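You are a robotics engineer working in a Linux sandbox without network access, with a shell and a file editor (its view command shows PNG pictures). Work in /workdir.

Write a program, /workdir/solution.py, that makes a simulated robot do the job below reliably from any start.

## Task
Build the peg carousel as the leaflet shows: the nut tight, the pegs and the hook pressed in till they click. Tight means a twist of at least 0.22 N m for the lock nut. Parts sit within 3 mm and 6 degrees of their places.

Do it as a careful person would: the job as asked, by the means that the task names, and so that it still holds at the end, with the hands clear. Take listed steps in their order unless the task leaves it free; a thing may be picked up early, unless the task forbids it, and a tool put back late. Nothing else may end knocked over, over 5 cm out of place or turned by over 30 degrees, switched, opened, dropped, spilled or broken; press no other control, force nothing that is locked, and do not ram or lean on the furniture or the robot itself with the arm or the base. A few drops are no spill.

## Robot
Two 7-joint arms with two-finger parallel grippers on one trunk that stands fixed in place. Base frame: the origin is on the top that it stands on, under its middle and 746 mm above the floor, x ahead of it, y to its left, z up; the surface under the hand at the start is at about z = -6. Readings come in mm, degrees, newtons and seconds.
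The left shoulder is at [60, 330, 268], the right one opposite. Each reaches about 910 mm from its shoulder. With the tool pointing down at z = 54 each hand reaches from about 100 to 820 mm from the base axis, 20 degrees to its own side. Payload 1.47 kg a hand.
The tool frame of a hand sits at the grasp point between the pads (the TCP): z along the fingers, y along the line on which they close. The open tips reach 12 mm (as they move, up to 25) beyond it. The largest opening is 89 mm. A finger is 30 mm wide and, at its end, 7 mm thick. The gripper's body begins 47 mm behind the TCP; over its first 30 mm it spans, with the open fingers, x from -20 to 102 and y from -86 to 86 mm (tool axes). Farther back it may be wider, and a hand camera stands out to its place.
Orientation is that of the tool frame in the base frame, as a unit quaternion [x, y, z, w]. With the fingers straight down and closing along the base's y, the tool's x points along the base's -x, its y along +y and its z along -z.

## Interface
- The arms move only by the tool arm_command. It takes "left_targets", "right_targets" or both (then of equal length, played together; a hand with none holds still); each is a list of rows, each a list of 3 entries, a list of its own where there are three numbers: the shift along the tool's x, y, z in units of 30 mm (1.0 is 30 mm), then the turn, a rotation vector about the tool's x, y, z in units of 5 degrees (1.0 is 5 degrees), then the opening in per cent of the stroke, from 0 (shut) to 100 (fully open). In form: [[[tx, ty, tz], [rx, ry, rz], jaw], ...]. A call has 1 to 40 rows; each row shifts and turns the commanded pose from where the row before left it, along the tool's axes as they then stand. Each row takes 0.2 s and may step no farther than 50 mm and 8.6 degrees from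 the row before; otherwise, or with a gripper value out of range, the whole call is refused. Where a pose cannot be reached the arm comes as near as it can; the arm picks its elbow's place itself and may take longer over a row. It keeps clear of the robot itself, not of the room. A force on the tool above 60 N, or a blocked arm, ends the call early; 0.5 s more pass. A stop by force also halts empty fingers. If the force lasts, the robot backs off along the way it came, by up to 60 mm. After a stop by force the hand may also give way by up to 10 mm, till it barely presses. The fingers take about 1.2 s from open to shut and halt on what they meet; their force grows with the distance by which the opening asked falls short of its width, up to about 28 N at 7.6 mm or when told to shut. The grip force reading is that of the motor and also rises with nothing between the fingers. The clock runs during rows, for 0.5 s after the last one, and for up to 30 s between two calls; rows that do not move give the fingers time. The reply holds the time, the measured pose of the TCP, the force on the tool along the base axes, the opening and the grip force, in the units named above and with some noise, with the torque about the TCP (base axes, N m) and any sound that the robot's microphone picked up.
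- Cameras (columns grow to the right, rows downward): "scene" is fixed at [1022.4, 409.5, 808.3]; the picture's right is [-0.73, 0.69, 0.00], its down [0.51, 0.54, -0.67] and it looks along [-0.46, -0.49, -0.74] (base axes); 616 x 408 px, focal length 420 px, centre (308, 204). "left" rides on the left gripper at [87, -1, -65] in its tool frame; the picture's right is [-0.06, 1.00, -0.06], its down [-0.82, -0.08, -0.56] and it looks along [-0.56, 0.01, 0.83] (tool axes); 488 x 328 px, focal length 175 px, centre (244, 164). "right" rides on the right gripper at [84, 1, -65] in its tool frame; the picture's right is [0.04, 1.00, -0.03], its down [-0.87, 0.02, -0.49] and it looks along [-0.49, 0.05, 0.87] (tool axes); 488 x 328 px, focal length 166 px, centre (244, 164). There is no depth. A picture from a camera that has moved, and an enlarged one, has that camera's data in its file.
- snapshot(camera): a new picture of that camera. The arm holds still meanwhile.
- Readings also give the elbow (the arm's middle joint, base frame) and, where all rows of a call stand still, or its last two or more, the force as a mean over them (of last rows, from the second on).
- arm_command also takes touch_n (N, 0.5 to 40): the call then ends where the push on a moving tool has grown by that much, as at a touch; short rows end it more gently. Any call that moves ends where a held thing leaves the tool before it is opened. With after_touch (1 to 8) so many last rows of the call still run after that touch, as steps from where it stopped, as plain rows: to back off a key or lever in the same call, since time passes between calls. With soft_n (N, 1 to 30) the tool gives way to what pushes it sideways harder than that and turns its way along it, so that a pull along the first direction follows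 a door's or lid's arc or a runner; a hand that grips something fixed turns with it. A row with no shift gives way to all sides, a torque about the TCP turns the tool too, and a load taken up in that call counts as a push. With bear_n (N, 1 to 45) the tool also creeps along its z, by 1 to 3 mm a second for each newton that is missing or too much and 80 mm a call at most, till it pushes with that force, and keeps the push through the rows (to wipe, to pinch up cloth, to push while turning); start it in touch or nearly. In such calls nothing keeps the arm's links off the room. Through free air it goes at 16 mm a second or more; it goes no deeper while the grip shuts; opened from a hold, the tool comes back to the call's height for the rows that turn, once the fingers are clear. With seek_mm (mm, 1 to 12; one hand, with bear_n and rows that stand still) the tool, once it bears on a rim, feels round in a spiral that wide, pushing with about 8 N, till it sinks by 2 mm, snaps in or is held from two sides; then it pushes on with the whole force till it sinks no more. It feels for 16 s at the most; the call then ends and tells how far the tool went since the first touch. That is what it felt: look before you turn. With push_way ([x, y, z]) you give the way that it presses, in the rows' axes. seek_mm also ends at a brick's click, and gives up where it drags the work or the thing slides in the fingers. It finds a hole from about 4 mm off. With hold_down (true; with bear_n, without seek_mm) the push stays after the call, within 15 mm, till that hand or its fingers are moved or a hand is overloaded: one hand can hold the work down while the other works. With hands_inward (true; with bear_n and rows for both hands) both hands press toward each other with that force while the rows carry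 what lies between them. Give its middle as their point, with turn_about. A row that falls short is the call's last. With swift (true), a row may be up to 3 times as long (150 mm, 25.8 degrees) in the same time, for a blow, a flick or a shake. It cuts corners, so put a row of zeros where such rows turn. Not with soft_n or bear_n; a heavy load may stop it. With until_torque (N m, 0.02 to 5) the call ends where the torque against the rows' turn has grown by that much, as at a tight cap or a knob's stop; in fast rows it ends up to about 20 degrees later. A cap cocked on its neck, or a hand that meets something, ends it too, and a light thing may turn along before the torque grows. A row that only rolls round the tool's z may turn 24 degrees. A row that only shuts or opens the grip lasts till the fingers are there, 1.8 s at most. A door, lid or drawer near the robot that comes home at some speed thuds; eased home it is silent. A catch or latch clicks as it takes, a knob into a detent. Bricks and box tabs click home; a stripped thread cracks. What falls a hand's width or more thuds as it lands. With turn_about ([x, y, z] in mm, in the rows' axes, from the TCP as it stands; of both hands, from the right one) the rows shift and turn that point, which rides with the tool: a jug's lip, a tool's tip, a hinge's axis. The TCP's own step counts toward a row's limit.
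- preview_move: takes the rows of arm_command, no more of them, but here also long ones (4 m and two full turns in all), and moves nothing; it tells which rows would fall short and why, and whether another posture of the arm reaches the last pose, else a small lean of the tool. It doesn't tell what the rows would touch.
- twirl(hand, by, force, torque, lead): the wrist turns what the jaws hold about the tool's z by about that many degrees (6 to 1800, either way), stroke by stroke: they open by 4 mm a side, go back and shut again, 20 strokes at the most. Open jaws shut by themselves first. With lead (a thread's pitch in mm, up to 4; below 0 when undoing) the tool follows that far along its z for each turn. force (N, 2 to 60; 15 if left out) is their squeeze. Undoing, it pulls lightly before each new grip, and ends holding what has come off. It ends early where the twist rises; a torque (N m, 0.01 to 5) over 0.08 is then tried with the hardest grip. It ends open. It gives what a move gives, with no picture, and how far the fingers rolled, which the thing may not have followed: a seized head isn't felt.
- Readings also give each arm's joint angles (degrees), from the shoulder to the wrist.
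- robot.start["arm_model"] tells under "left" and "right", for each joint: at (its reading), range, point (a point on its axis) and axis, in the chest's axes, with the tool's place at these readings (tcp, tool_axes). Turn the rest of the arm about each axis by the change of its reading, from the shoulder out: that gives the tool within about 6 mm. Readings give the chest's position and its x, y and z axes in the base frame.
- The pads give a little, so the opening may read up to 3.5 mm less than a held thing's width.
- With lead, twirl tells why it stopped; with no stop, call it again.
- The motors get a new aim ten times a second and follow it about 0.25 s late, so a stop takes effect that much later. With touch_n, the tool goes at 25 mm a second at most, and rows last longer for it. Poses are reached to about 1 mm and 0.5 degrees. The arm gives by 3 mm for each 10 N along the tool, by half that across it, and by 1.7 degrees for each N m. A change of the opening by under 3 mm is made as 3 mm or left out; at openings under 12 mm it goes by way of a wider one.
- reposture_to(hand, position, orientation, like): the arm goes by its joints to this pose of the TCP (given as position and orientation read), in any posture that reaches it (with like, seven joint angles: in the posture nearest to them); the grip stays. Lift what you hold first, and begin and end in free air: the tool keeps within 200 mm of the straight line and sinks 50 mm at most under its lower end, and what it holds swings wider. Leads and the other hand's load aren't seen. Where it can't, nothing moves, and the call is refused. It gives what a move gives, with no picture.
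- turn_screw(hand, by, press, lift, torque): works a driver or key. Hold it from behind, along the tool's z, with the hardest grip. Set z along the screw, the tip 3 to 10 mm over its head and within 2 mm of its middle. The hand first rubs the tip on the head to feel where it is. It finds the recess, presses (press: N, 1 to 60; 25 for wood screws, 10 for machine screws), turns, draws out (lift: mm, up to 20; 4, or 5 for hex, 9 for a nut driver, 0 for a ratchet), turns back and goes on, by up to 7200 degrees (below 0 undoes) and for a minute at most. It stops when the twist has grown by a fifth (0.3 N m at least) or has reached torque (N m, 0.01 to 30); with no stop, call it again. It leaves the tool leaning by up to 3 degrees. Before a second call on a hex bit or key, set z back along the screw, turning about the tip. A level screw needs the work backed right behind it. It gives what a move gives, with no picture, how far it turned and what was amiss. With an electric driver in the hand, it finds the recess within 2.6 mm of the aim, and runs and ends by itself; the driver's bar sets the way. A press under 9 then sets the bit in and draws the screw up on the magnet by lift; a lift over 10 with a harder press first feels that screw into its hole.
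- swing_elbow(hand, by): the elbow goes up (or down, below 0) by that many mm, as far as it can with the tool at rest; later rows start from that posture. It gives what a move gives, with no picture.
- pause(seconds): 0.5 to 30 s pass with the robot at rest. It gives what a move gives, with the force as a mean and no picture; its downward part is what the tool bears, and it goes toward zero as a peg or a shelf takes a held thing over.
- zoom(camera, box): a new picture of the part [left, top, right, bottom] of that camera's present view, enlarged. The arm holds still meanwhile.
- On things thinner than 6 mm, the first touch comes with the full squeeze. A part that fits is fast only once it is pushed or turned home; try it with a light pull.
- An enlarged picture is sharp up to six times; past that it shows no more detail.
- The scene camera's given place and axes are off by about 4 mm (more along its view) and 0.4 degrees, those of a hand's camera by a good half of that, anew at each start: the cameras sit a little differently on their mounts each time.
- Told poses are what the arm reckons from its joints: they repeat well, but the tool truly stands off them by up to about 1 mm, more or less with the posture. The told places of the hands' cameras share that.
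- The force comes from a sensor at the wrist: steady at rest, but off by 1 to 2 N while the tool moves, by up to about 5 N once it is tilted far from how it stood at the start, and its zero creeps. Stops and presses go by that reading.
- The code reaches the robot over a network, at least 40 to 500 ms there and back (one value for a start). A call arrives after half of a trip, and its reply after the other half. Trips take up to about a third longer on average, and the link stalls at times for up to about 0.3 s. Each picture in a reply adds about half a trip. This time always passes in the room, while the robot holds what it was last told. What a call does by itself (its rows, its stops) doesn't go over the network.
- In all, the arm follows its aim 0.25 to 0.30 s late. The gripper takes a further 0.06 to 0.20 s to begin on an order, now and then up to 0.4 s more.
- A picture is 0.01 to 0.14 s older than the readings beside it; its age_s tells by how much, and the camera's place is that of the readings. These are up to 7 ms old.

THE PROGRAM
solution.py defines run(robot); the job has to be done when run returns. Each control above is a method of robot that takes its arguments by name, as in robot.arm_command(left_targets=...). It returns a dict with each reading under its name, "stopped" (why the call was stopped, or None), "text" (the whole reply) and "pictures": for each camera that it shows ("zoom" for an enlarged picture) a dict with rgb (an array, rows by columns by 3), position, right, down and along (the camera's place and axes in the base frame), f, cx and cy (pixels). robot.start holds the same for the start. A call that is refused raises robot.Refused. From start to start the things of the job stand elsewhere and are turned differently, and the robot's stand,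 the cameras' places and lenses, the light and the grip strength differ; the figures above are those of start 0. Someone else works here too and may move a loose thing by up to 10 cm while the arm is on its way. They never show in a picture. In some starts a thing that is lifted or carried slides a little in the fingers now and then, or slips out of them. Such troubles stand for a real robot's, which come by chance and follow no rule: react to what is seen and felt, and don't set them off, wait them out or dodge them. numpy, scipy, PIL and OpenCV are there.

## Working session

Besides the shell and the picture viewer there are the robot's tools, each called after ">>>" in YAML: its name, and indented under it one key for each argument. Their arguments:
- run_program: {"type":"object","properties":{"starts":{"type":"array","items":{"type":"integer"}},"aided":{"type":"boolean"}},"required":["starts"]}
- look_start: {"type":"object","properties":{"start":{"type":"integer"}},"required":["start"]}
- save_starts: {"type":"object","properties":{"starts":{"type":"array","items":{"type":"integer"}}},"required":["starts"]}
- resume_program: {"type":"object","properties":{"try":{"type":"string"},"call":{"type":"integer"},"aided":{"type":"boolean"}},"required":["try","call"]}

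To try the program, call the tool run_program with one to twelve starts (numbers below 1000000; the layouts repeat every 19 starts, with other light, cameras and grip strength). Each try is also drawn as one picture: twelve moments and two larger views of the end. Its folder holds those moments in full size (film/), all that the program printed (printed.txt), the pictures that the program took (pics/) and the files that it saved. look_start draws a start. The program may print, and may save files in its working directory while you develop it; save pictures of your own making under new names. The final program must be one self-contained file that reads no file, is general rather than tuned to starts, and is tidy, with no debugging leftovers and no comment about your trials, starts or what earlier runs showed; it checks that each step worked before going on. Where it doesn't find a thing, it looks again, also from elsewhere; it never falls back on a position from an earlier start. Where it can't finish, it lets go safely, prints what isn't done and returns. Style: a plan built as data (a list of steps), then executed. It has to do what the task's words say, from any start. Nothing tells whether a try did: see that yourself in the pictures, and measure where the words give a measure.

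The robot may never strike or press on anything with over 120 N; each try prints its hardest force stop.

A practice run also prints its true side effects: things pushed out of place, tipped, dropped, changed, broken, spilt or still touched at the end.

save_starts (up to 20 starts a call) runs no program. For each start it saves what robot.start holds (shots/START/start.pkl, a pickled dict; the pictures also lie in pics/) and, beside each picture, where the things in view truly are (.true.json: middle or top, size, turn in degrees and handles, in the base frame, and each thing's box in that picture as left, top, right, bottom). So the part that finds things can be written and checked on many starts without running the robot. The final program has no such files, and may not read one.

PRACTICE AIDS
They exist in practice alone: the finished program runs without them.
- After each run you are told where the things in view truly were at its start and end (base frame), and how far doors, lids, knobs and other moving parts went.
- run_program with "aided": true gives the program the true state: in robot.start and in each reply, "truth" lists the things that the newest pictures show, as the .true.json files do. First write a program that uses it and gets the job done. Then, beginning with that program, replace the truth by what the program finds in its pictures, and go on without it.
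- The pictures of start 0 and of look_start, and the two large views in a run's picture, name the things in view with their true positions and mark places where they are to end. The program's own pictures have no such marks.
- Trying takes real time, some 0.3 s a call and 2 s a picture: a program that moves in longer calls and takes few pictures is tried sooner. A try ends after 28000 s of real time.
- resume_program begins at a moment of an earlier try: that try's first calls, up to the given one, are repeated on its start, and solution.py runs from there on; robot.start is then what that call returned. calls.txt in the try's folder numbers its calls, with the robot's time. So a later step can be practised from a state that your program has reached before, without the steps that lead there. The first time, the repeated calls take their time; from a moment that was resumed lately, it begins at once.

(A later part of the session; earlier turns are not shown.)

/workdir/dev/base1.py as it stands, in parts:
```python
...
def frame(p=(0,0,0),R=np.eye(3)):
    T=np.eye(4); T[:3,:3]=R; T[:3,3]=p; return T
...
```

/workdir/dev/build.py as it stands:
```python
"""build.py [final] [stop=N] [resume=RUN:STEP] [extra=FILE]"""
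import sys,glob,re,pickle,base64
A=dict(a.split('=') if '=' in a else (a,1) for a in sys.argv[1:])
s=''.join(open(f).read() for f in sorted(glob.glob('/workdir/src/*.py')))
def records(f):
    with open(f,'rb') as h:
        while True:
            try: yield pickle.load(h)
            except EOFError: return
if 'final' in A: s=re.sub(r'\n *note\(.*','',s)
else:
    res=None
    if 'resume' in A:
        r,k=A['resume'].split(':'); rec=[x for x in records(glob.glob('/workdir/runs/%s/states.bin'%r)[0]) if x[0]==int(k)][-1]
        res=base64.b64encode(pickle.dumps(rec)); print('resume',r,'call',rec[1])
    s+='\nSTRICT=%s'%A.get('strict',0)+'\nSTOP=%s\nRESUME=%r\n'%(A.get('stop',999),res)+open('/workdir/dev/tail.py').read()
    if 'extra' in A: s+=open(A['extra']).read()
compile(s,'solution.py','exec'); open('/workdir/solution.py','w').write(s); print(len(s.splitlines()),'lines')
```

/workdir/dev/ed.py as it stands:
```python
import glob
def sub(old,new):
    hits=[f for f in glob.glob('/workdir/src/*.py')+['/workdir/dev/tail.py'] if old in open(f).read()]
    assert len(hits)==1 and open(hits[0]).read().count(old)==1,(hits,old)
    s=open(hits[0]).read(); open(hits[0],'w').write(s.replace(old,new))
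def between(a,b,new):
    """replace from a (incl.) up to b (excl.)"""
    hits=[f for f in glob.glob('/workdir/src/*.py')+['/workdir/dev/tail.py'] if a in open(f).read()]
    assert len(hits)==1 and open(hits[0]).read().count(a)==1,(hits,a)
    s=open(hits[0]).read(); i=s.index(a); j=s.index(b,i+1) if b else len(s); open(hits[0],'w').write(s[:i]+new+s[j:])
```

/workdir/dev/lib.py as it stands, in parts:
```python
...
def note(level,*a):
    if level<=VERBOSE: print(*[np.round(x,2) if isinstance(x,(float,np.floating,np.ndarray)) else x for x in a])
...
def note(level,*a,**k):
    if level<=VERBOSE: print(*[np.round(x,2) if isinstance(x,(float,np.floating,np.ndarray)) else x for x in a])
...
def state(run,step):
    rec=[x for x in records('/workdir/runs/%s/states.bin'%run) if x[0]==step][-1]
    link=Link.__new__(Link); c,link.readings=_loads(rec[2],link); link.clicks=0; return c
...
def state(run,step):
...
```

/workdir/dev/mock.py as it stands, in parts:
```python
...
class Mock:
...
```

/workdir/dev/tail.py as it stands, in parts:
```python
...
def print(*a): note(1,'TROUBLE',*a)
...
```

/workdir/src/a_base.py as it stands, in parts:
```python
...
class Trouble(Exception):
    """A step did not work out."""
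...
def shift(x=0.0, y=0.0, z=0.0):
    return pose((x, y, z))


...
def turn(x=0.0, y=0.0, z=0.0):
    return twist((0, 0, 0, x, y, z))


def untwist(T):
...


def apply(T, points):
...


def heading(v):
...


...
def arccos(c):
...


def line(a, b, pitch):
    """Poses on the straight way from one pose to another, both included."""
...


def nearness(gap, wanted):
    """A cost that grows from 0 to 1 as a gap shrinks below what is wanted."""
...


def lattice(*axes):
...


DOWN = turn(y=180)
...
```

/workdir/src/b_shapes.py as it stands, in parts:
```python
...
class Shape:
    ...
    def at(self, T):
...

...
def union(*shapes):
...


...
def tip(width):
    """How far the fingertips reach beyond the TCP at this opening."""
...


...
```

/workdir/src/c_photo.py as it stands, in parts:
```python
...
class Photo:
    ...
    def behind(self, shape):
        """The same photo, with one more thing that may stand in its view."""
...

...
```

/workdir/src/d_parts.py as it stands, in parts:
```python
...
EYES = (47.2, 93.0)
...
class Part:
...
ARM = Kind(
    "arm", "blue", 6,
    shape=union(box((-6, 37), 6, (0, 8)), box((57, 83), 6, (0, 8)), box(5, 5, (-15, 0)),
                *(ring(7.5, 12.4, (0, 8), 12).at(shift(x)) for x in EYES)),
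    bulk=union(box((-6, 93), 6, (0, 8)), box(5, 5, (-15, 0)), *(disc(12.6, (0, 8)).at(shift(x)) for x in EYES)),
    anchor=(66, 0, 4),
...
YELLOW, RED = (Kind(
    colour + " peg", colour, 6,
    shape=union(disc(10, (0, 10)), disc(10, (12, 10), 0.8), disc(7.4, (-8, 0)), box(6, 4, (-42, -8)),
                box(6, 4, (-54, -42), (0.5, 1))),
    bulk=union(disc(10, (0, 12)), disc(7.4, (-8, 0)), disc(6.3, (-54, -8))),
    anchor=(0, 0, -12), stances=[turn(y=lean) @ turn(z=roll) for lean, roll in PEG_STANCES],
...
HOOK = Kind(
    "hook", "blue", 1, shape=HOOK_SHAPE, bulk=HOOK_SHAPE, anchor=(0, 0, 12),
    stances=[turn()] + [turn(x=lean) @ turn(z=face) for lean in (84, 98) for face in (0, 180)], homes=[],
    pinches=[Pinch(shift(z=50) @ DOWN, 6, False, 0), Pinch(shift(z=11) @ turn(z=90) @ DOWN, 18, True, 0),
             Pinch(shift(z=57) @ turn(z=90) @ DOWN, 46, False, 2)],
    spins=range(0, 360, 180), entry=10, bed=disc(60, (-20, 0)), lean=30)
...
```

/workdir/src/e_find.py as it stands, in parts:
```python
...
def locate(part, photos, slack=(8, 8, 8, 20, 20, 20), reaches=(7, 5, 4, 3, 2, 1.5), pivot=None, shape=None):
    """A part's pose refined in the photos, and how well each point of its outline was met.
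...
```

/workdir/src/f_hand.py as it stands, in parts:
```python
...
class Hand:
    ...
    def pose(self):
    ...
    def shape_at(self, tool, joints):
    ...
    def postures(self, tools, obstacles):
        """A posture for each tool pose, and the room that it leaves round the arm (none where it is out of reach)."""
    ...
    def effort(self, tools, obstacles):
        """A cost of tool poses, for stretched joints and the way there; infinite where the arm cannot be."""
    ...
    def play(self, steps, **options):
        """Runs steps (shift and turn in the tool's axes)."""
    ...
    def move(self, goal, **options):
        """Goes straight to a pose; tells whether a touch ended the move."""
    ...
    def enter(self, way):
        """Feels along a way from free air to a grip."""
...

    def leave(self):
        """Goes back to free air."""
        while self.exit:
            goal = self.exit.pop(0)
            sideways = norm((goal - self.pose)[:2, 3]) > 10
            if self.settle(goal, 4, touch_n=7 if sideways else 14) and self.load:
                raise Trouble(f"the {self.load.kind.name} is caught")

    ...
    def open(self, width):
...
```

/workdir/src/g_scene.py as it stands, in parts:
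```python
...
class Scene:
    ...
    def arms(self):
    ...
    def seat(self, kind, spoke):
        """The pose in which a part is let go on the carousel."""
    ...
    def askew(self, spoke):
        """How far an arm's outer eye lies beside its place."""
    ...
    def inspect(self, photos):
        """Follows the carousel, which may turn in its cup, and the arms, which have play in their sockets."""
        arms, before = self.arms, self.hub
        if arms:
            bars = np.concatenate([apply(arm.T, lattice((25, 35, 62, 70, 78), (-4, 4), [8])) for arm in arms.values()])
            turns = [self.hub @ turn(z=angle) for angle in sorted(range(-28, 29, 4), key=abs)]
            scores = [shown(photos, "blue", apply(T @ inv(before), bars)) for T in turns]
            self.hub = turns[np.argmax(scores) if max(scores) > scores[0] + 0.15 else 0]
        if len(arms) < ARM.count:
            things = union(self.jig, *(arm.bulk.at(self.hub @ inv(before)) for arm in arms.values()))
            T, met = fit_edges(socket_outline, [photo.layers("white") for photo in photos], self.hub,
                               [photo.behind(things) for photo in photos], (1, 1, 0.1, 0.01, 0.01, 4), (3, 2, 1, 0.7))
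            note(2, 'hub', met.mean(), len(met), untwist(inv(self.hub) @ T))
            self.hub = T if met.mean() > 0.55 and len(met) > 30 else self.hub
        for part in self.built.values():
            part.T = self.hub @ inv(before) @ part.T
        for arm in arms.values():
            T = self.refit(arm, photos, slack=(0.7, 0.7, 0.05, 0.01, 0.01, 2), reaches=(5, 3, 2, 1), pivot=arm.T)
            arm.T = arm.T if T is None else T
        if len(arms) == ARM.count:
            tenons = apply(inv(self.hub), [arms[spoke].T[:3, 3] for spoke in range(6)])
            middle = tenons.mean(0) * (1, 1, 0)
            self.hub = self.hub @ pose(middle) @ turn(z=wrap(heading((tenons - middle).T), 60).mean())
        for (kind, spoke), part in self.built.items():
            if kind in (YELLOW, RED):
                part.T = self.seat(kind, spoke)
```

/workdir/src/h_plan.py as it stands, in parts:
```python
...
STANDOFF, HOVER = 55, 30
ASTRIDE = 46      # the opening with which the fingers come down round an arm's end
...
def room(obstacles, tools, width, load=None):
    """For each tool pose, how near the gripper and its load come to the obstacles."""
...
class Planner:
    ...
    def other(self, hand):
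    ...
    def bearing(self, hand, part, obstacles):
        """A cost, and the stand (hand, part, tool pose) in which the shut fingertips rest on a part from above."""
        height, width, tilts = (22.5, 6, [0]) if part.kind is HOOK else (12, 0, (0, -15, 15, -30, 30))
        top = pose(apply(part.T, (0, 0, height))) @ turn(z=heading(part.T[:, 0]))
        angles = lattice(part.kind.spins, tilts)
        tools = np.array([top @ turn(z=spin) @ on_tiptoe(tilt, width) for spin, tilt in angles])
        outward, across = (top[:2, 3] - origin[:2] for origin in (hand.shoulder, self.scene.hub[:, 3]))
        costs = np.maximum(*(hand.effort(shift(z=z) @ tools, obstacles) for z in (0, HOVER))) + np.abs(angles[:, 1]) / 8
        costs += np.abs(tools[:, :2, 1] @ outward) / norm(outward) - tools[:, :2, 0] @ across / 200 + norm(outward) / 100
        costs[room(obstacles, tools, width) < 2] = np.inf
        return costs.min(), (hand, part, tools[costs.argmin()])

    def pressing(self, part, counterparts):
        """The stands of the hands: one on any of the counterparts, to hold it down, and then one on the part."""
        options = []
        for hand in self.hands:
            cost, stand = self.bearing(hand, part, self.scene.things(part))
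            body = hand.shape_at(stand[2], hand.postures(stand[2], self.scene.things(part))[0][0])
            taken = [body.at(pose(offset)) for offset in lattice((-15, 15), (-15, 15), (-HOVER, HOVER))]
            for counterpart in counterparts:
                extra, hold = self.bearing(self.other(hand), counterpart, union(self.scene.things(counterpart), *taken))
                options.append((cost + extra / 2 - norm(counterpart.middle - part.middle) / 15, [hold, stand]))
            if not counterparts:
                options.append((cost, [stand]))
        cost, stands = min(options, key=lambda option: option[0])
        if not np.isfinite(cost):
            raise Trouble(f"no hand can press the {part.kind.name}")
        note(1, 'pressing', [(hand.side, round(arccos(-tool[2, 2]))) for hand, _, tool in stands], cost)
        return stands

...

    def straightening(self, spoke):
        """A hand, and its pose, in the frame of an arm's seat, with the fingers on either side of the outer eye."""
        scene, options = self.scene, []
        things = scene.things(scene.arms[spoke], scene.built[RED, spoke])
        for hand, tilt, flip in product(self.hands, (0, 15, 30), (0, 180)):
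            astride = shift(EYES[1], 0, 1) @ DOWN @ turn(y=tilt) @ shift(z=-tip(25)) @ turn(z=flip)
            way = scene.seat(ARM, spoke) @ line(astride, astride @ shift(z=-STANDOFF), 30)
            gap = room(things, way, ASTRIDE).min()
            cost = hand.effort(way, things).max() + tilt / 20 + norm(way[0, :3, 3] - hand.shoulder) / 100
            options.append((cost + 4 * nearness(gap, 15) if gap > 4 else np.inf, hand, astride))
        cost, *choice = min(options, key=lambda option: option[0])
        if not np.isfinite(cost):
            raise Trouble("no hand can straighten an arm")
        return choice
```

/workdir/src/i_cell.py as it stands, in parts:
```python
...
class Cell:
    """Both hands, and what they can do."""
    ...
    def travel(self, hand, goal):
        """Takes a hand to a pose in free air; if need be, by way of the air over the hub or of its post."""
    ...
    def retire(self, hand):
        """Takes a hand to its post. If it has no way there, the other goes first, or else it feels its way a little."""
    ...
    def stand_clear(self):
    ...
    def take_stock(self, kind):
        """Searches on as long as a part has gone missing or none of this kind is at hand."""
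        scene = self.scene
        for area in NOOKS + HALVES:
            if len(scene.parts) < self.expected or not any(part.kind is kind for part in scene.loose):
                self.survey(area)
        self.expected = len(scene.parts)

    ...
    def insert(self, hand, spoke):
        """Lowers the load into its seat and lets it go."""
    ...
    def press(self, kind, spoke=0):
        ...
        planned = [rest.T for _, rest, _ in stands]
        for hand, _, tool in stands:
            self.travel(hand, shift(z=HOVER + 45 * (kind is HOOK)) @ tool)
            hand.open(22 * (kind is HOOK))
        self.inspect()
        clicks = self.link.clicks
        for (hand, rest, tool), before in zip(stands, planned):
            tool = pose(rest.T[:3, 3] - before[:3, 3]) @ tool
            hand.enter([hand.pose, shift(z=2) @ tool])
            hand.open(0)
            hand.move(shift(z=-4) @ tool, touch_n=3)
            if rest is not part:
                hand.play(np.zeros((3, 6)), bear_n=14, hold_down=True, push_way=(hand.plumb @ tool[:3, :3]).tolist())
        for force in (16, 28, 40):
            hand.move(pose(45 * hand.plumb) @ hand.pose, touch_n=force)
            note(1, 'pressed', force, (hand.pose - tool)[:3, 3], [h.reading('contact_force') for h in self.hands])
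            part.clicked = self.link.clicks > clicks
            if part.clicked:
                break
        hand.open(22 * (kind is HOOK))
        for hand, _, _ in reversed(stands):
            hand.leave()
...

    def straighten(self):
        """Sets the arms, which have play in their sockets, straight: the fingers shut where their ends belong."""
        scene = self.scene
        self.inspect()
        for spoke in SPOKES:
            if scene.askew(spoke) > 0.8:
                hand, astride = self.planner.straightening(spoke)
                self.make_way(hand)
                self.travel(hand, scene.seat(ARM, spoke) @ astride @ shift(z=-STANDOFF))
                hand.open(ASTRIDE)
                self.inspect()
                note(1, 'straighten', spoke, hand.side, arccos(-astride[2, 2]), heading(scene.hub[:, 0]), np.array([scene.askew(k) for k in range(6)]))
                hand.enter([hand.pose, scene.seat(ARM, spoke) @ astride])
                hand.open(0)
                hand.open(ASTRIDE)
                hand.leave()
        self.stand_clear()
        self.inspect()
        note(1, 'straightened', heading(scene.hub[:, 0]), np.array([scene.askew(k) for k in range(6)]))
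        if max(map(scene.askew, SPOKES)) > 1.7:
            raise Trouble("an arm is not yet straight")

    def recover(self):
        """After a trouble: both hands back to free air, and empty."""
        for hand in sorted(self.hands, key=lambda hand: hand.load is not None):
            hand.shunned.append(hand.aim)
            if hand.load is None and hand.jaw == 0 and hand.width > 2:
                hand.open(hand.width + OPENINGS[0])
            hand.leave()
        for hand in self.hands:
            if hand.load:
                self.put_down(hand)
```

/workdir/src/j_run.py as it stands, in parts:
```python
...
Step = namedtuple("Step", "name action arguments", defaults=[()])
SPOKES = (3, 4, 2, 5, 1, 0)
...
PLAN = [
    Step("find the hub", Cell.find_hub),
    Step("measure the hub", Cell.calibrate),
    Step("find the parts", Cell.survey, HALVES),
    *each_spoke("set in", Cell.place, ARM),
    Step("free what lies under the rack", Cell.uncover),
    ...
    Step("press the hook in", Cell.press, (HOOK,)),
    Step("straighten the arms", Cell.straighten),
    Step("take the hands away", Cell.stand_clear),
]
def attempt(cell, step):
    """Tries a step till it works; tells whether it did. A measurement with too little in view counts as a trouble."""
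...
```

```bash
cd /workdir && export OMP_NUM_THREADS=1 OPENBLAS_NUM_THREADS=1; cat tmp/ms.py; cat dev/mock.py; sed -n 110,170p src/b_shapes.py
```

```text
import sys; sys.path.insert(0,'/workdir/dev')
from mock import *
for run in sorted(glob.glob('/workdir/runs/020_*'))+sorted(glob.glob('/workdir/runs/019_*')):
    run=run.split('/')[-1]
    try: c=state(run,38); c.scene.built[HOOK,0]
    except (IndexError,KeyError,AttributeError): continue
    m=Mock(c); sc=c.scene; t0=time.time(); o=[]
    for s in range(6):
        h,a=c.planner.straightening(s); o.append('%s%2d%s'%(h.side[0],round(arccos(-a[2,2])),'+-'[int(a[0,0]<0)])+('>' if a[0,2]>.01 else ''))
        sc.arms[s].T=sc.seat(ARM,s)@turn(z=.7)
    ok=attempt(c,PLAN[38]); print(run,o,ok,m.n,'%.0f'%(time.time()-t0),flush=True)
"""kinematic mock: perception always agrees, no contacts"""
import lib
from lib import *
class Mock:
    class Refused(Exception): pass
    def __init__(s,c): s.c=c; s.n=0; c.link.robot=s
    def out(s,**k): s.n+=1; return dict(s.c.link.readings,**{'stopped':None,'heard':None,**k})
    def hand(s,side): return s.c.hands[side=='right']
    def set(s,h,T,Q=None):
        if Q is None:
            Q,ok=h.chain.solve(T); Q=Q[0]
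        s.c.link.readings.update({h.side+'_position':T[:3,3],h.side+'_orientation':Rotation.from_matrix(T[:3,:3]).as_quat(),h.side+'_joint angles':np.degrees(Q)})
    def arm_command(s,left_targets=None,right_targets=None,**k):
        h=s.c.hands[left_targets is None]; T=read_pose(s.c.link.readings,h.side); rows=left_targets or right_targets
        assert len(rows)<=40
        for t,r,j in rows: T=T@twist(np.r_[np.array(t)*30,np.array(r)*5]); assert 0<=j<=100
        s.set(h,T); w=h.side+'_gripper_width'
        if j>0: s.c.link.readings[w]=j*.888
        elif not h.load: s.c.link.readings[w]=getattr(h,'want',0)
        return s.out(heard='snap' if k.get('touch_n',0)>20 else None)
    def reposture_to(s,hand,position,orientation,like):
        s.set(s.hand(hand),pose(position,Rotation.from_quat(orientation).as_matrix()),np.radians(like)); return s.out()
    def pause(s,**k): return s.out()
_g=Hand.grasp
def grasp(self,part,pinch,*a): self.want=pinch.width; _g(self,part,pinch,*a); self.want=0
Hand.grasp=grasp
Hand.photograph=lambda self,*a,**k: self.view(self.pose)
Scene.refit=lambda self,part,*a,**k: part.T
Scene.inspect=lambda *a: None
Cell.survey=lambda *a: None
_r=Cell.rake
def rake(self,part,hand,way,reach):
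    _p=Cell.put_down; Cell.put_down=lambda *a: None
    try: _r(self,part,hand,way,reach)
    finally: Cell.put_down=_p
    d=(way[4]-way[3])[:3,3]; part.T=pose(d*(1-5/norm(d)))@part.T
Cell.rake=rake
def tighten(self): self.planner.screwing(); self.scene.built[NUT,0].T=self.scene.hub@shift(z=NUT_HOME); self.stand_clear()
PLAN[:]=[Step(p.name,tighten) if p.action is Cell.tighten else p for p in PLAN]
def latest(st,step=3):
    rs=[r for r in sorted(glob.glob('/workdir/runs/*_start*/states.bin')) if int(r.split('_start')[1].split('/')[0])%19==st and any(x[0]==step for x in records(r))]
    return rs[-1].split('/')[-2] if rs else None
if __name__=='__main__':
  for a in sys.argv[1:] or map(str,range(19)):
    run=a if '_' in a else latest(int(a))
    if not run: continue
    c=state(run,3) if '_' in a else fresh(int(a)); m=Mock(c); c.expected=20
    if a=='6': q=max((q for q in c.scene.loose if q.kind is RED and not q.racked),key=lambda q:q.middle[1]); q.T=c.scene.board@shift(242,-42,-50)@turn(z=202)@turn(y=87)
    out=[]; t0=time.time(); lib.print=lambda t: out.append(t.replace('set in ','').replace('the ','').replace(' peg',''))
    if os.environ.get('V'): lib.VERBOSE=1; lib.print=print
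    for step in PLAN[3:]:
        b=lib._dumps((c,c.link.readings),False)
        try: ok=attempt(c,step)
        except KeyError: continue
        if not ok:
            kind=step.arguments[0] if step.arguments else None; c0=lib._loads(b,c.link)[0]
            out.append('FAIL '+str([apply(inv(c.scene.board),q.middle).round().tolist() for q in c0.scene.loose if q.kind is kind])); open('/workdir/tmp/fail%s_%d.bin'%(a,PLAN.index(step)),'wb').write(b)
            if sum('FAIL' in o for o in out)>2: break
    print(run,'%.0fs'%(time.time()-t0),m.n,' | '.join(dict.fromkeys(out)),flush=True)

NOTHING = box(0, 0, 0)[:0]

# The jig, in the board's frame: origin on the hub's top, x toward the peg rack, y toward the robot.
MAT_TOP, TABLE_TOP, TABLE_EDGE, STUD_TOP = -60.0, -72.0, -192.0, 32.5
SOCKET_RADIUS, SOCKET_HALF = 24.0, 5.3
GROUND = union(box(900, 900, (-200, TABLE_TOP)), box(330, 135, (-200, MAT_TOP)))
BEYOND = union(box((585, 999), 999, 999), box((-999, -720), 999, 999))   # the room past the table's ends
JIG = union(
    ring(89, 95, (MAT_TOP, 0), 20), disc(40, (MAT_TOP, -8)), disc(36, (-8, 0)),
    disc(8, (0, 7.5)), disc(4, (0, 20)), disc(3, (0, STUD_TOP)),
    box((-308, -284), 120, (MAT_TOP, -42)), box((-208, -198), 120, (MAT_TOP, -42)),
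    box((174, 322), (-54, 124), (-8, 0)), box((174, 180), (-54, 124), (MAT_TOP, 0)),
    box((316, 322), (-54, 124), (MAT_TOP, 0)), disc(3, (MAT_TOP, -48)).at(shift(272, -112)))

# The arm, as balls of radius LIMB: from a joint, so far along one joint's axis and so far outward along another's.
LIMB = 50
LIMBS = np.array([(1, 2, far, 1, out) for far, out in ((0, -82), (45, -82), (92, -80), (100, -35), (130, 0), (190, 0), (260, -10))]
                 + [(3, 3, 0, 3, out) for out in (-15, 55)]
                 + [(5, 4, far, 3, out) for far, out in ((-265, 55), (-265, 0), (-200, 0), (-140, 0))]
                 + [(5, 4, far, 5, out) for far, out in ((-70, 35), (0, 35), (0, -10))] + [(6, 6, -115, 6, 0)])

# The gripper, in the tool's frame.
STROKE = 88.8
PALM = union(box((-21, 28), 51, (-100, -47)), box(37, 51, (-155, -100)), box((-56, -32), 17, (-120, -82)),
             box((74, 112), 18, (-100, -64)), box((28, 84), 18, (-124, -90)), box(40, (-40, 52), (-190, -155)),
             disc(50, (-300, -190)))
PALM_POINTS = np.r_[PALM[:5].skin(18), PALM[5:].skin(40)]


def tip(width):
    """How far the fingertips reach beyond the TCP at this opening."""
    return np.sqrt(54.7 ** 2 - (35 - (88.9 - width) / 2) ** 2) - 30


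def on_tiptoe(tilt, width):
    """The tool's pose when it leans about its closing line, with the lowest edge of the fingertips at the origin."""
    return DOWN @ turn(y=tilt) @ shift(16 * np.sign(tilt), 0, -tip(width))


def fingers(width):
    finger = union(box(16, (0, 6.5), (-40, 0)), box(9, (6.5, 13.5), (-40, -9)), box(14, (0, 18), (-60, -39)),
                   box(8, (18, 30), (-62, -46)), box(8, (30, 52 - 0.12 * width), (-72, -57)))
    return both_sides(finger.at(shift(0, width / 2, tip(width))))


@lru_cache(None)
def hand_points(width):
    """Points on the fingers and on the rest of the gripper."""
    ends = both_sides(box(16, (0, 6.5), (-4, 0)).at(shift(0, width / 2, tip(width))))
    return np.r_[fingers(width).skin(9), ends.skin(4)], PALM_POINTS


@lru_cache(None)
def hand_outposts(width):
    """A few of the gripper's points, for a quick first test."""
    finger = [(x, y, 0) for x in (-16, -5, 5, 16) for y in (0, 6.5)] + [(0, 45, -60)]
    finger += [(side * x, y, z) for side in (-1, 1) for x, y, z in ((9, 13.5, -9), (16, 3, -40), (14, 18, -42),
                                                                    (14, 9, -54), (14, 9, -60))]
    finger = np.array(finger) + (0, width / 2, tip(width))
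    return np.r_[finger, finger * (1, -1, 1), [(-21, 0, -47), (28, 0, -47), (-56, 0, -82), (112, 0, -64)]]
```

```bash
cd /workdir && export OMP_NUM_THREADS=1 OPENBLAS_NUM_THREADS=1 && python - <<'E'
import sys; sys.path.insert(0,'dev')
from ed import *
between('''    def pressing(self, part, counterparts):''','''            if not counterparts:''','''    def holding_down(self, part, busy, tool):
        """The same for the other hand, while the busy one works round a pose."""
        body = busy.shape_at(tool, busy.postures(tool, self.scene.things())[0][0])
        taken = [body.at(pose(offset)) for offset in lattice((-15, 15), (-15, 15), (-HOVER, HOVER))]
        return self.bearing(self.other(busy), part, union(self.scene.things(part), *taken))

    def pressing(self, part, counterparts):
        """The stands of the hands: one on any of the counterparts, to hold it down, and then one on the part."""
        options = []
        for hand in self.hands:
            cost, stand = self.bearing(hand, part, self.scene.things(part))
            for counterpart in counterparts:
                extra, hold = self.holding_down(counterpart, hand, stand[2])
                options.append((cost + extra / 2 - norm(counterpart.middle - part.middle) / 15, [hold, stand]))
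''')
between('''    def straightening(self, spoke):''',None,'''    def straightening(self, spoke):
        """One hand's stand on the hook; the other's pose astride an arm's outer eye, in the frame of the arm's seat."""
        scene, options = self.scene, [(np.inf,)]
        things = scene.things(scene.arms[spoke], scene.built[RED, spoke])
        for hand, tilt, flip in product(self.hands, (15, 30, 45), (0, 180)):
            astride = shift(EYES[1], 0, 1) @ DOWN @ turn(y=tilt) @ shift(z=-tip(25)) @ turn(z=flip)
            way = scene.seat(ARM, spoke) @ line(astride, astride @ shift(z=-STANDOFF), 30)
            gap = room(things, way, ASTRIDE).min()
            cost = hand.effort(way, things).max() + tilt / 20 + norm(way[0, :3, 3] - hand.shoulder) / 100
            if gap > 4 and np.isfinite(cost):
                extra, hold = self.holding_down(scene.built[HOOK, 0], hand, way[0])
                options.append((cost + extra + 4 * nearness(gap, 15), hold, astride))
        cost, *choice = min(options, key=lambda option: option[0])
        if not np.isfinite(cost):
            raise Trouble("the hands cannot get at the arm")
        return choice
''')
between('''            hand.enter([hand.pose, shift(z=2) @ tool])
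''','''        for force in (16, 28, 40):''','''            hand.rest_on(tool, 14 * (rest is not part))
''')
sub('''    def leave(self):''','''    def rest_on(self, tool, force):
        """Comes down and shuts the fingers till their tips touch a part; with a force, they then hold it down."""
        self.enter([self.pose, shift(z=2) @ tool])
        self.open(0)
        self.move(shift(z=-4) @ tool, touch_n=3)
        if force:
            self.play(np.zeros((3, 6)), bear_n=force, hold_down=True, push_way=(self.plumb @ tool[:3, :3]).tolist())

    def leave(self):''')
between('''    def straighten(self):''','''    def recover(self):''','''    def straighten(self, spoke):
        """Sets an arm straight in its socket: the fingers shut where its end belongs, while the hub is held down."""
        scene, hook = self.scene, self.scene.built[HOOK, 0]
        self.stand_clear()
        self.inspect()
        if scene.askew(spoke) < 1:
            return
        (holder, _, tool), astride = self.planner.straightening(spoke)
        hand, on_hook = self.planner.other(holder), inv(hook.T) @ tool
        self.travel(holder, shift(z=HOVER + 45) @ tool)
        holder.open(22)
        holder.rest_on(hook.T @ on_hook, 20)
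        self.travel(hand, scene.seat(ARM, spoke) @ astride @ shift(z=-STANDOFF))
        hand.open(ASTRIDE)
        self.inspect()
        note(1, 'straighten', spoke, hand.side, arccos(-astride[2, 2]), heading(scene.hub[:, 0]), np.array([scene.askew(k) for k in range(6)]))
        hand.enter([hand.pose, scene.seat(ARM, spoke) @ astride])
        hand.open(0)
        hand.open(ASTRIDE)
        scene.arms[spoke].T = scene.seat(ARM, spoke)
        self.retire(hand)
        holder.open(22)
        self.retire(holder)
        self.inspect()
        note(1, 'straightened', heading(scene.hub[:, 0]), np.array([scene.askew(k) for k in range(6)]))
        if scene.askew(spoke) > 1.5:
            raise Trouble("the arm is not yet straight")

''')
sub('''        hand, on_hook = self.planner.other(holder), inv(hook.T) @ tool
''','''        hand = self.planner.other(holder)
''')
sub('''holder.rest_on(hook.T @ on_hook, 20)''','''holder.rest_on(tool, 20)''')
sub('''        scene, hook = self.scene, self.scene.built[HOOK, 0]
        self.stand_clear()''','''        scene = self.scene
        self.stand_clear()''')
sub('''    Step("straighten the arms", Cell.straighten),
''','''    *(Step(f"straighten arm {count}", Cell.straighten, (spoke,)) for count, spoke in enumerate(SPOKES, 1)),
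''')
sub('''            self.hub = T if met.mean() > 0.55 and len(met) > 30 else self.hub
''','''        else:
            star = union(*(ARM.top.at(inv(before) @ arm.T) for arm in arms.values()))
            T, met = locate(Part(ARM, self.hub), [photo.behind(self.things(*arms.values())) for photo in photos],
                            (0.7, 0.7, 0.05, 0.01, 0.01, 2), (5, 3, 2), self.hub, star)
        note(2, 'hub', met.mean(), len(met), untwist(inv(self.hub) @ T))
        self.hub = T if met.mean() > 0.55 and len(met) > 30 else self.hub
''')
sub('''            note(2, 'hub', met.mean(), len(met), untwist(inv(self.hub) @ T))
        else:''','''        else:''')
E
cat > tmp/ms.py <<'E'
import sys; sys.path.insert(0,'/workdir/dev')
from mock import *
for run in sorted(glob.glob('/workdir/runs/02[05]_*'))+sorted(glob.glob('/workdir/runs/019_*')):
    run=run.split('/')[-1]
    try: c=state(run,38); c.scene.built[HOOK,0]
    except (IndexError,KeyError,AttributeError): continue
    m=Mock(c); sc=c.scene; t0=time.time(); o=[]
    for s in range(6):
        try:
            (h,_,t),a=c.planner.straightening(s); o.append('%s%2d%s'%(c.planner.other(h).side[0],round(arccos(-a[2,2])),'+-'[int(a[0,0]<0)]))
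        except Trouble: o.append('XXXX')
        sc.arms[s].T=sc.seat(ARM,s)@turn(z=1.7)
    ok=[attempt(c,p) for p in PLAN[38:]]; print(run,o,all(ok),m.n,'%.0f'%(time.time()-t0),flush=True)
E
timeout 560 python tmp/ms.py 2>&1 | uniq | cut -c1-150
```

```text
straighten arm 4: the hands cannot get at the arm
020_start40 ['l30+', 'l15+', 'l15+', 'r15+', 'r30+', 'XXXX'] False 79 10
straighten arm 2: the hands cannot get at the arm
020_start41 ['l30+', 'l15+', 'r15+', 'r30+', 'XXXX', 'l30+'] False 83 9
straighten arm 3: the hands cannot get at the arm
020_start42 ['l30+', 'r30+', 'XXXX', 'r30+', 'r30+', 'l15+'] False 83 12
straighten arm 2: the hands cannot get at the arm
straighten arm 3: the hands cannot get at the arm
020_start43 ['l30+', 'l15+', 'XXXX', 'r30+', 'XXXX', 'l15+'] False 63 12
straighten arm 3: the hands cannot get at the arm
straighten arm 4: the hands cannot get at the arm
straighten arm 5: the hands cannot get at the arm
020_start44 ['l30+', 'XXXX', 'XXXX', 'r30+', 'r30+', 'XXXX'] False 47 14
straighten arm 3: the hands cannot get at the arm
straighten arm 5: the hands cannot get at the arm
020_start47 ['l30+', 'XXXX', 'XXXX', 'r30+', 'r15+', 'l15+'] False 61 14
straighten arm 4: the hands cannot get at the arm
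020_start48 ['l30+', 'l15+', 'l15+', 'r45+', 'r30+', 'XXXX'] False 76 8
straighten arm 3: the right arm has no free way
straighten arm 5: the hands cannot get at the arm
020_start50 ['l30+', 'XXXX', 'r15+', 'r30+', 'r30+', 'l15+'] False 156 34
straighten arm 3: the left arm has no free way
straighten arm 5: the left arm has no free way
020_start51 ['l30+', 'l15+', 'l30+', 'r30+', 'r15+', 'l15+'] False 183 39
straighten arm 3: the hands cannot get at the arm
020_start53 ['l30+', 'l15+', 'XXXX', 'r30+', 'r15+', 'l30+'] False 78 11
straighten arm 3: the hands cannot get at the arm
straighten arm 5: the hands cannot get at the arm
020_start55 ['l30+', 'XXXX', 'XXXX', 'r30+', 'r15+', 'l15+'] False 61 15
straighten arm 3: the hands cannot get at the arm
straighten arm 4: the hands cannot get at the arm
025_start46 ['l30+', 'r30+', 'XXXX', 'r30+', 'r30+', 'XXXX'] False 65 14
straighten arm 3: the hands cannot get at the arm
straighten arm 4: the hands cannot get at the arm
025_start57 ['l30+', 'r45-', 'XXXX', 'r30+', 'r30+', 'XXXX'] False 65 14
straighten arm 4: the hands cannot get at the arm
straighten arm 5: the hands cannot get at the arm
025_start58 ['l30+', 'XXXX', 'l15+', 'r30+', 'r15+', 'XXXX'] False 65 12
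straighten arm 2: the hands cannot get at the arm
straighten arm 3: the hands cannot get at the arm
straighten arm 5: the hands cannot get at the arm
025_start64 ['l30+', 'XXXX', 'XXXX', 'r45+', 'XXXX', 'l15+'] False 47 15
straighten arm 4: the hands cannot get at the arm
025_start67 ['l30+', 'l15+', 'r15+', 'r30+', 'r30+', 'XXXX'] False 77 8
straighten arm 3: the hands cannot get at the arm
straighten arm 4: the hands cannot get at the arm
025_start68 ['l30+', 'l30+', 'XXXX', 'r30+', 'r30+', 'XXXX'] False 61 11
straighten arm 5: the hands cannot get at the arm
025_start73 ['l30+', 'XXXX', 'l30+', 'r30+', 'r30+', 'l15+'] False 79 11
straighten arm 3: the right arm has no free way
straighten arm 5: the hands cannot get at the arm
025_start74 ['l30+', 'XXXX', 'r15+', 'r30+', 'r15+', 'l15+'] False 156 49
straighten arm 3: the hands cannot get at the arm
straighten arm 4: the hands cannot get at the arm
straighten arm 5: the hands cannot get at the arm
019_start0 ['l30+', 'XXXX', 'XXXX', 'r30+', 'r15+', 'XXXX'] False 47 15
straighten arm 4: the hands cannot get at the arm
straighten arm 5: the hands cannot get at the arm
019_start1 ['l30+', 'XXXX', 'l15+', 'r30+', 'r15+', 'XXXX'] False 63 11
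straighten arm 3: the hands cannot get at the arm
straighten arm 4: the hands cannot get at the arm
straighten arm 5: the hands cannot get at the arm
019_start11 ['l30+', 'XXXX', 'XXXX', 'r30+', 'r30+', 'XXXX'] False 47 18
straighten arm 2: the hands cannot get at the arm
straighten arm 5: the left arm has no free way
019_start14 ['l30+', 'l15+', 'l45-', 'r30+', 'XXXX', 'l30+'] False 162 35
straighten arm 5: the hands cannot get at the arm
019_start16 ['l30+', 'XXXX', 'l30+', 'r30+', 'r30+', 'l15+'] False 79 11
straighten arm 3: the hands cannot get at the arm
straighten arm 4: the hands cannot get at the arm
straighten arm 5: the hands cannot get at the arm
019_start18 ['l30+', 'XXXX', 'XXXX', 'r30+', 'r15+', 'XXXX'] False 47 14
straighten arm 2: the hands cannot get at the arm
straighten arm 3: the hands cannot get at the arm
straighten arm 5: the hands cannot get at the arm
019_start7 ['l30+', 'XXXX', 'XXXX', 'r30+', 'XXXX', 'l15+'] False 47 15
```

```bash
cd /workdir && export OMP_NUM_THREADS=1 OPENBLAS_NUM_THREADS=1 && python - <<'E'
import sys; sys.path.insert(0,'dev')
from ed import *
between('''        height, width, tilts = (22.5, 6, [0])''','''        tools = np.array([top @ turn(z=spin) @ on_tiptoe''','''        spot, width, angles = (0, 0, 12), 0, lattice(range(0, 360, 15), (0, -15, 15, -30, 30))
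        if part.kind is HOOK:
            spot, width, angles = (0, 0, 22.5), 6, lattice(HOOK.spins, [0])
        if part.kind is ARM:
            spot, angles = (17, 0, 8), lattice(range(0, 360, 20), (-35, 35, -50, 50))
        top = pose(apply(part.T, spot)) @ turn(z=heading(part.T[:, 0]))
''')
sub('''                extra, hold = self.holding_down(scene.built[HOOK, 0], hand, way[0])
                options.append((cost + extra + 4 * nearness(gap, 15), hold, astride))
''','''                holds = [self.holding_down(scene.arms[(spoke + k) % 6], hand, way[0]) for k in (2, 3, 4)]
                options += [(cost + extra + 4 * nearness(gap, 15), hold, astride) for extra, hold in holds]
''')
sub('''"""One hand's stand on the hook; the other's pose astride an arm's outer eye, in the frame of the arm's seat."""''',
'''"""One hand's stand across the hub from an arm; the other's pose astride its outer eye, in its seat's frame."""''')
sub('product(self.hands, (15, 30, 45), (0, 180))','product(self.hands, (0, 20, 40), (0, 180))')
sub('''        self.travel(holder, shift(z=HOVER + 45) @ tool)
        holder.open(22)
        holder.rest_on(tool, 20)
        self.travel(hand, scene.seat(ARM, spoke) @ astride @ shift(z=-STANDOFF))
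        hand.open(ASTRIDE)
''','''        holder.open(0)
        hand.open(ASTRIDE)
        self.travel(holder, shift(z=HOVER) @ tool)
        self.travel(hand, scene.seat(ARM, spoke) @ astride @ shift(z=-STANDOFF))
        holder.rest_on(tool, 18)
''')
sub('''        self.retire(hand)
        holder.open(22)
        self.retire(holder)
''','''        self.stand_clear()
''')
E
sed -i "s/o.append('%s%2d%s'%(c.planner.other(h).side\[0\],round(arccos(-a\[2,2\])),'+-'\[int(a\[0,0\]<0)\]))/o.append('%s%2d%s%d'%(c.planner.other(h).side[0],round(arccos(-a[2,2])),'+-'[int(a[0,0]<0)],round(arccos(-t[2,2]))))/" tmp/ms.py
timeout 570 python tmp/ms.py 2>&1 | uniq | cut -c1-150
```

```text
020_start40 ['l20+35', 'l 0+35', 'r20+35', 'r20-35', 'r20+35', 'l 0+35'] True 77 108
020_start41 ['l20+35', 'r20-35', 'l20-35', 'r 0+35', 'l 0+35', 'l20+35'] True 79 118
straighten arm 3: the left arm has no free way
020_start42 ['l20+35', 'r20-35', 'l20-35', 'r20+35', 'r 0+35', 'l 0+35'] True 96 100
straighten arm 3: the left arm has no free way
020_start43 ['l20+35', 'r20-35', 'l20-35', 'r 0+35', 'r 0+35', 'l 0+35'] True 97 107
020_start44 ['l20+35', 'l20-35', 'l20-35', 'r20+35', 'r20+35', 'l 0+35'] True 84 80
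```

```bash
cd /workdir && export OMP_NUM_THREADS=1 OPENBLAS_NUM_THREADS=1 && python - <<'E'
import sys; sys.path.insert(0,'dev')
from ed import *
between('''        scene, options = self.scene, [(np.inf,)]''',None,'''        scene, options = self.scene, []
        things = scene.things(scene.arms[spoke], scene.built[RED, spoke])
        for hand, tilt, flip in product(self.hands, (0, 20, 40), (0, 180)):
            astride = shift(EYES[1], 0, 1) @ DOWN @ turn(y=tilt) @ shift(z=-tip(25)) @ turn(z=flip)
            way = scene.seat(ARM, spoke) @ line(astride, astride @ shift(z=-STANDOFF), 30)
            gap = room(things, way, ASTRIDE).min()
            cost = hand.effort(way, things).max() + norm(way[0, :3, 3] - hand.shoulder) / 100 + 4 * nearness(gap, 15)
            if gap > 4 and np.isfinite(cost):
                options.append((cost, hand, astride, way[0]))
        for _, hand, astride, tool in sorted(options, key=lambda option: option[0]):
            cost, hold = min((self.holding_down(scene.arms[(spoke + k) % 6], hand, tool) for k in (2, 3, 4)),
                             key=lambda option: option[0])
            if np.isfinite(cost):
                return hold, astride
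        raise Trouble("the hands cannot get at the arm")
''')
E
timeout 570 python tmp/ms.py 2>&1 | uniq | cut -c1-150
```

```text
020_start40 ['l40-35', 'l20-35', 'l40-35', 'l20-50', 'l20+50', 'l20+35'] True 79 24
020_start41 ['l40-35', 'r40-35', 'l40-35', 'r40+35', 'r20+35', 'l40+35'] True 86 21
straighten arm 3: the left arm has no free way
020_start42 ['l40-35', 'r40-35', 'l20-35', 'r40+35', 'r20+35', 'l20+35'] True 98 25
straighten arm 3: the left arm has no free way
020_start43 ['l40-35', 'r40-35', 'l40-35', 'r40+35', 'r20+35', 'l20+35'] True 100 26
020_start44 ['l20+35', 'r20-35', 'l20-35', 'r40+35', 'r40+35', 'r 0+35'] True 90 20
020_start47 ['l40-35', 'r40-35', 'l20-35', 'r40-35', 'r20-35', 'l20+35'] True 91 20
020_start48 ['l40-35', 'r40-35', 'l20-35', 'r40+35', 'r40+35', 'l 0+35'] True 83 20
020_start50 ['l40-35', 'r40-35', 'l40-35', 'r40+35', 'r20+35', 'l20+35'] True 91 20
020_start51 ['l40-35', 'r20-35', 'l40-35', 'r40-35', 'r20-35', 'l40+35'] True 89 20
straighten arm 3: the left arm has no free way
020_start53 ['l20+35', 'r20-35', 'l40-35', 'r40+35', 'r 0+35', 'l40+35'] True 96 26
020_start55 ['l40-35', 'r20-35', 'l40-35', 'r40+35', 'r20+35', 'l 0+35'] True 89 20
straighten arm 5: the right arm has no free way
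025_start46 ['l40-35', 'r40-35', 'l20-35', 'r40-35', 'r20-35', 'l 0+35'] True 97 25
straighten arm 5: the right arm has no free way
025_start57 ['l20+35', 'r40-35', 'l20-35', 'r40-35', 'r20-35', 'l 0+35'] True 95 24
025_start58 ['l40-35', 'r20-35', 'l40-35', 'r40+35', 'r20+35', 'l 0+35'] True 91 19
025_start64 ['l40-35', 'r20-35', 'l40-35', 'r40+35', 'l 0+35', 'l20+35'] True 89 20
025_start67 ['l40-35', 'r40-35', 'l20-35', 'r40-35', 'r40+35', 'l 0+35'] True 84 21
025_start68 ['l20+35', 'r40-35', 'l20-35', 'r40+35', 'r20+35', 'r 0+35'] True 89 22
straighten arm 3: the left arm has no free way
025_start73 ['l40-35', 'r40-35', 'l40-35', 'r40-35', 'r40+35', 'r20+35'] True 96 27
025_start74 ['l40-35', 'r20-35', 'l40-35', 'r40+35', 'r20+35', 'l 0+35'] True 89 20
straighten arm 5: the right arm has no free way
019_start0 ['l40-35', 'r40-35', 'l20-35', 'r40-35', 'r20-35', 'l 0+35'] True 95 26
019_start1 ['l40-35', 'r20-35', 'l40-35', 'r40+35', 'r20+35', 'l 0+35'] True 91 20
019_start11 ['r20+50', 'r20-35', 'l20-35', 'r40-35', 'r20+35', 'r 0+35'] True 83 20
019_start14 ['l40-35', 'r20-35', 'l40-35', 'r40-35', 'l 0+35', 'l40+35'] True 92 22
019_start16 ['l40-35', 'r40-35', 'l40-35', 'r40+35', 'r40+35', 'l20+35'] True 94 25
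straighten arm 3: the left arm has no free way
019_start18 ['l40-35', 'r40-35', 'l40-35', 'r40-35', 'r20-35', 'l 0+35'] True 93 25
```

```bash
cd /workdir && export OMP_NUM_THREADS=1 OPENBLAS_NUM_THREADS=1 && python - <<'E'
import sys; sys.path.insert(0,'dev')
from ed import *
sub('''            cost = hand.effort(way, things).max() + norm(way[0, :3, 3] - hand.shoulder) / 100 + 4 * nearness(gap, 15)
''','''            cost = hand.effort(way, things).max() + norm(way[0, :3, 3] - hand.shoulder) / 60 + tilt / 15
''')
sub('options.append((cost, hand, astride, way[0]))','options.append((cost + 4 * nearness(gap, 15), hand, astride, way[0]))')
sub('''        self.travel(holder, shift(z=HOVER) @ tool)
        self.travel(hand, scene.seat(ARM, spoke) @ astride @ shift(z=-STANDOFF))
''','''        self.travel(hand, scene.seat(ARM, spoke) @ astride @ shift(z=-STANDOFF))
        self.travel(holder, shift(z=HOVER) @ tool)
''')
E
timeout 400 python tmp/ms.py 2>&1 | uniq | cut -c1-150; python dev/build.py resume=025_start73:38
```

```text
straighten arm 1: the right arm has no free way
020_start40 ['l 0+35', 'l 0+35', 'l20-35', 'l 0+50', 'l 0+50', 'l 0+35'] True 89 33
020_start41 ['l 0+35', 'r20-35', 'r20+35', 'r 0+35', 'r 0+35', 'l 0+35'] True 83 20
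020_start42 ['l 0+35', 'r20-35', 'l20-35', 'r 0+35', 'r 0+35', 'l 0+35'] True 93 21
020_start43 ['l 0+35', 'r20-35', 'r20-35', 'r 0+35', 'r 0+35', 'l 0+35'] True 91 21
020_start44 ['l 0+35', 'r20-35', 'r20-35', 'r 0+35', 'r 0+35', 'r 0+35'] True 85 22
020_start47 ['l 0+35', 'r 0+35', 'l20-35', 'r20-35', 'r 0+35', 'l 0+35'] True 91 21
020_start48 ['l20-35', 'l20-35', 'l 0+35', 'r 0+35', 'r 0+35', 'l 0+35'] True 79 21
020_start50 ['l 0+35', 'r20-35', 'l20-35', 'r 0+35', 'r 0+35', 'l 0+35'] True 93 21
020_start51 ['l 0+35', 'r 0+35', 'l20-35', 'r20-35', 'l 0+35', 'l 0+35'] True 85 21
020_start53 ['l 0+35', 'l20-35', 'l20-35', 'r 0+35', 'l 0+35', 'l 0+35'] True 85 21
020_start55 ['l 0+35', 'r20-35', 'l20-35', 'r 0+35', 'r 0+35', 'l 0+35'] True 91 21
025_start46 ['l 0+35', 'r 0+35', 'r20-35', 'r20-35', 'r 0+35', 'l 0+35'] True 91 20
025_start57 ['l 0+35', 'r 0+35', 'r20-35', 'r20-35', 'r 0+35', 'l 0+35'] True 91 20
025_start58 ['l 0+35', 'l20-35', 'l20-35', 'r 0+35', 'r 0+35', 'l 0+35'] True 85 19
025_start64 ['l20-35', 'l20-35', 'l 0+35', 'r 0+35', 'l 0+35', 'l 0+35'] True 85 21
025_start67 ['l 0+35', 'l20-35', 'l20-35', 'r20-35', 'r 0+35', 'l 0+35'] True 78 20
025_start68 ['r 0+50', 'r20-35', 'r20-35', 'r 0+35', 'r 0+35', 'r 0+35'] True 86 22
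025_start73 ['l 0+35', 'r 0+35', 'r20-35', 'r20-35', 'r 0+35', 'r 0+35'] True 87 21
resume 025_start73 call 851
2223 lines
```

>>> resume_program:
  try: "025_start73"
  call: 851
  aided: true

```text
start 73: the program ran to its end; ended at 1745 s after 99 calls; force stops 0; side effects: none; picture: runs/026_start73/film.png
truly, at the start (base frame, mm): carousel arm middle [550.0, -342.0, 22.0], turned 85.0 degrees; carousel arm middle [508.0, -338.0, 22.0], turned 85.0 degrees; carousel arm middle [466.0, -334.0, 22.0], turned 85.0 degrees; carousel arm middle [508.0, -447.0, 8.0], turned -8.0 degrees; carousel arm middle [400.0, -221.0, 12.0], turned -32.0 degrees; carousel arm middle [340.0, -322.0, 22.0], turned 85.0 degrees; hanging peg middle [388.0, 170.0, 46.0], turned -78.0 degrees; hanging peg middle [484.0, 209.0, 46.0], turned 121.0 degrees; hanging peg middle [429.0, 118.0, 46.0], turned 87.0 degrees; hanging peg middle [480.0, 161.0, 46.0], turned 169.0 degrees; hanging peg middle [600.0, 110.0, 15.0], turned -118.0 degrees; hanging peg middle [623.0, 174.0, 15.0], turned 98.0 degrees; hanging peg middle [392.0, 218.0, 46.0], turned -179.0 degrees; hanging peg middle [525.0, 63.0, 15.0], turned -9.0 degrees; hanging peg middle [438.0, 213.0, 46.0], turned 156.0 degrees; hanging peg middle [434.0, 165.0, 46.0], turned 168.0 degrees
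truly, at the end (base frame, mm): carousel arm middle [458.0, -159.0, 64.0], turned -99.0 degrees; carousel arm middle [526.0, -133.0, 64.0], turned -39.0 degrees; carousel arm middle [402.0, -113.0, 64.0], turned -159.0 degrees; carousel arm middle [481.0, -16.0, 64.0], turned 81.0 degrees; carousel arm middle [413.0, -41.0, 64.0], turned 141.0 degrees; carousel arm middle [538.0, -61.0, 64.0], turned 21.0 degrees; hanging peg middle [405.0, -112.0, 54.0], turned -143.0 degrees; hanging peg middle [416.0, -43.0, 54.0], turned 73.0 degrees; hanging peg middle [481.0, -18.0, 54.0], turned 100.0 degrees; hanging peg middle [535.0, -62.0, 54.0], turned 167.0 degrees; hanging peg middle [459.0, -156.0, 54.0], turned -18.0 degrees; hanging peg middle [524.0, -131.0, 54.0], turned 139.0 degrees; hanging peg middle [362.0, -129.0, 54.0], turned 146.0 degrees; hanging peg middle [451.0, -202.0, 54.0], turned 4.0 degrees; hanging peg middle [488.0, 27.0, 54.0], turned 169.0 degrees; hanging peg middle [380.0, -14.0, 54.0], turned 164.0 degrees
end 2130 s 950 calls
```

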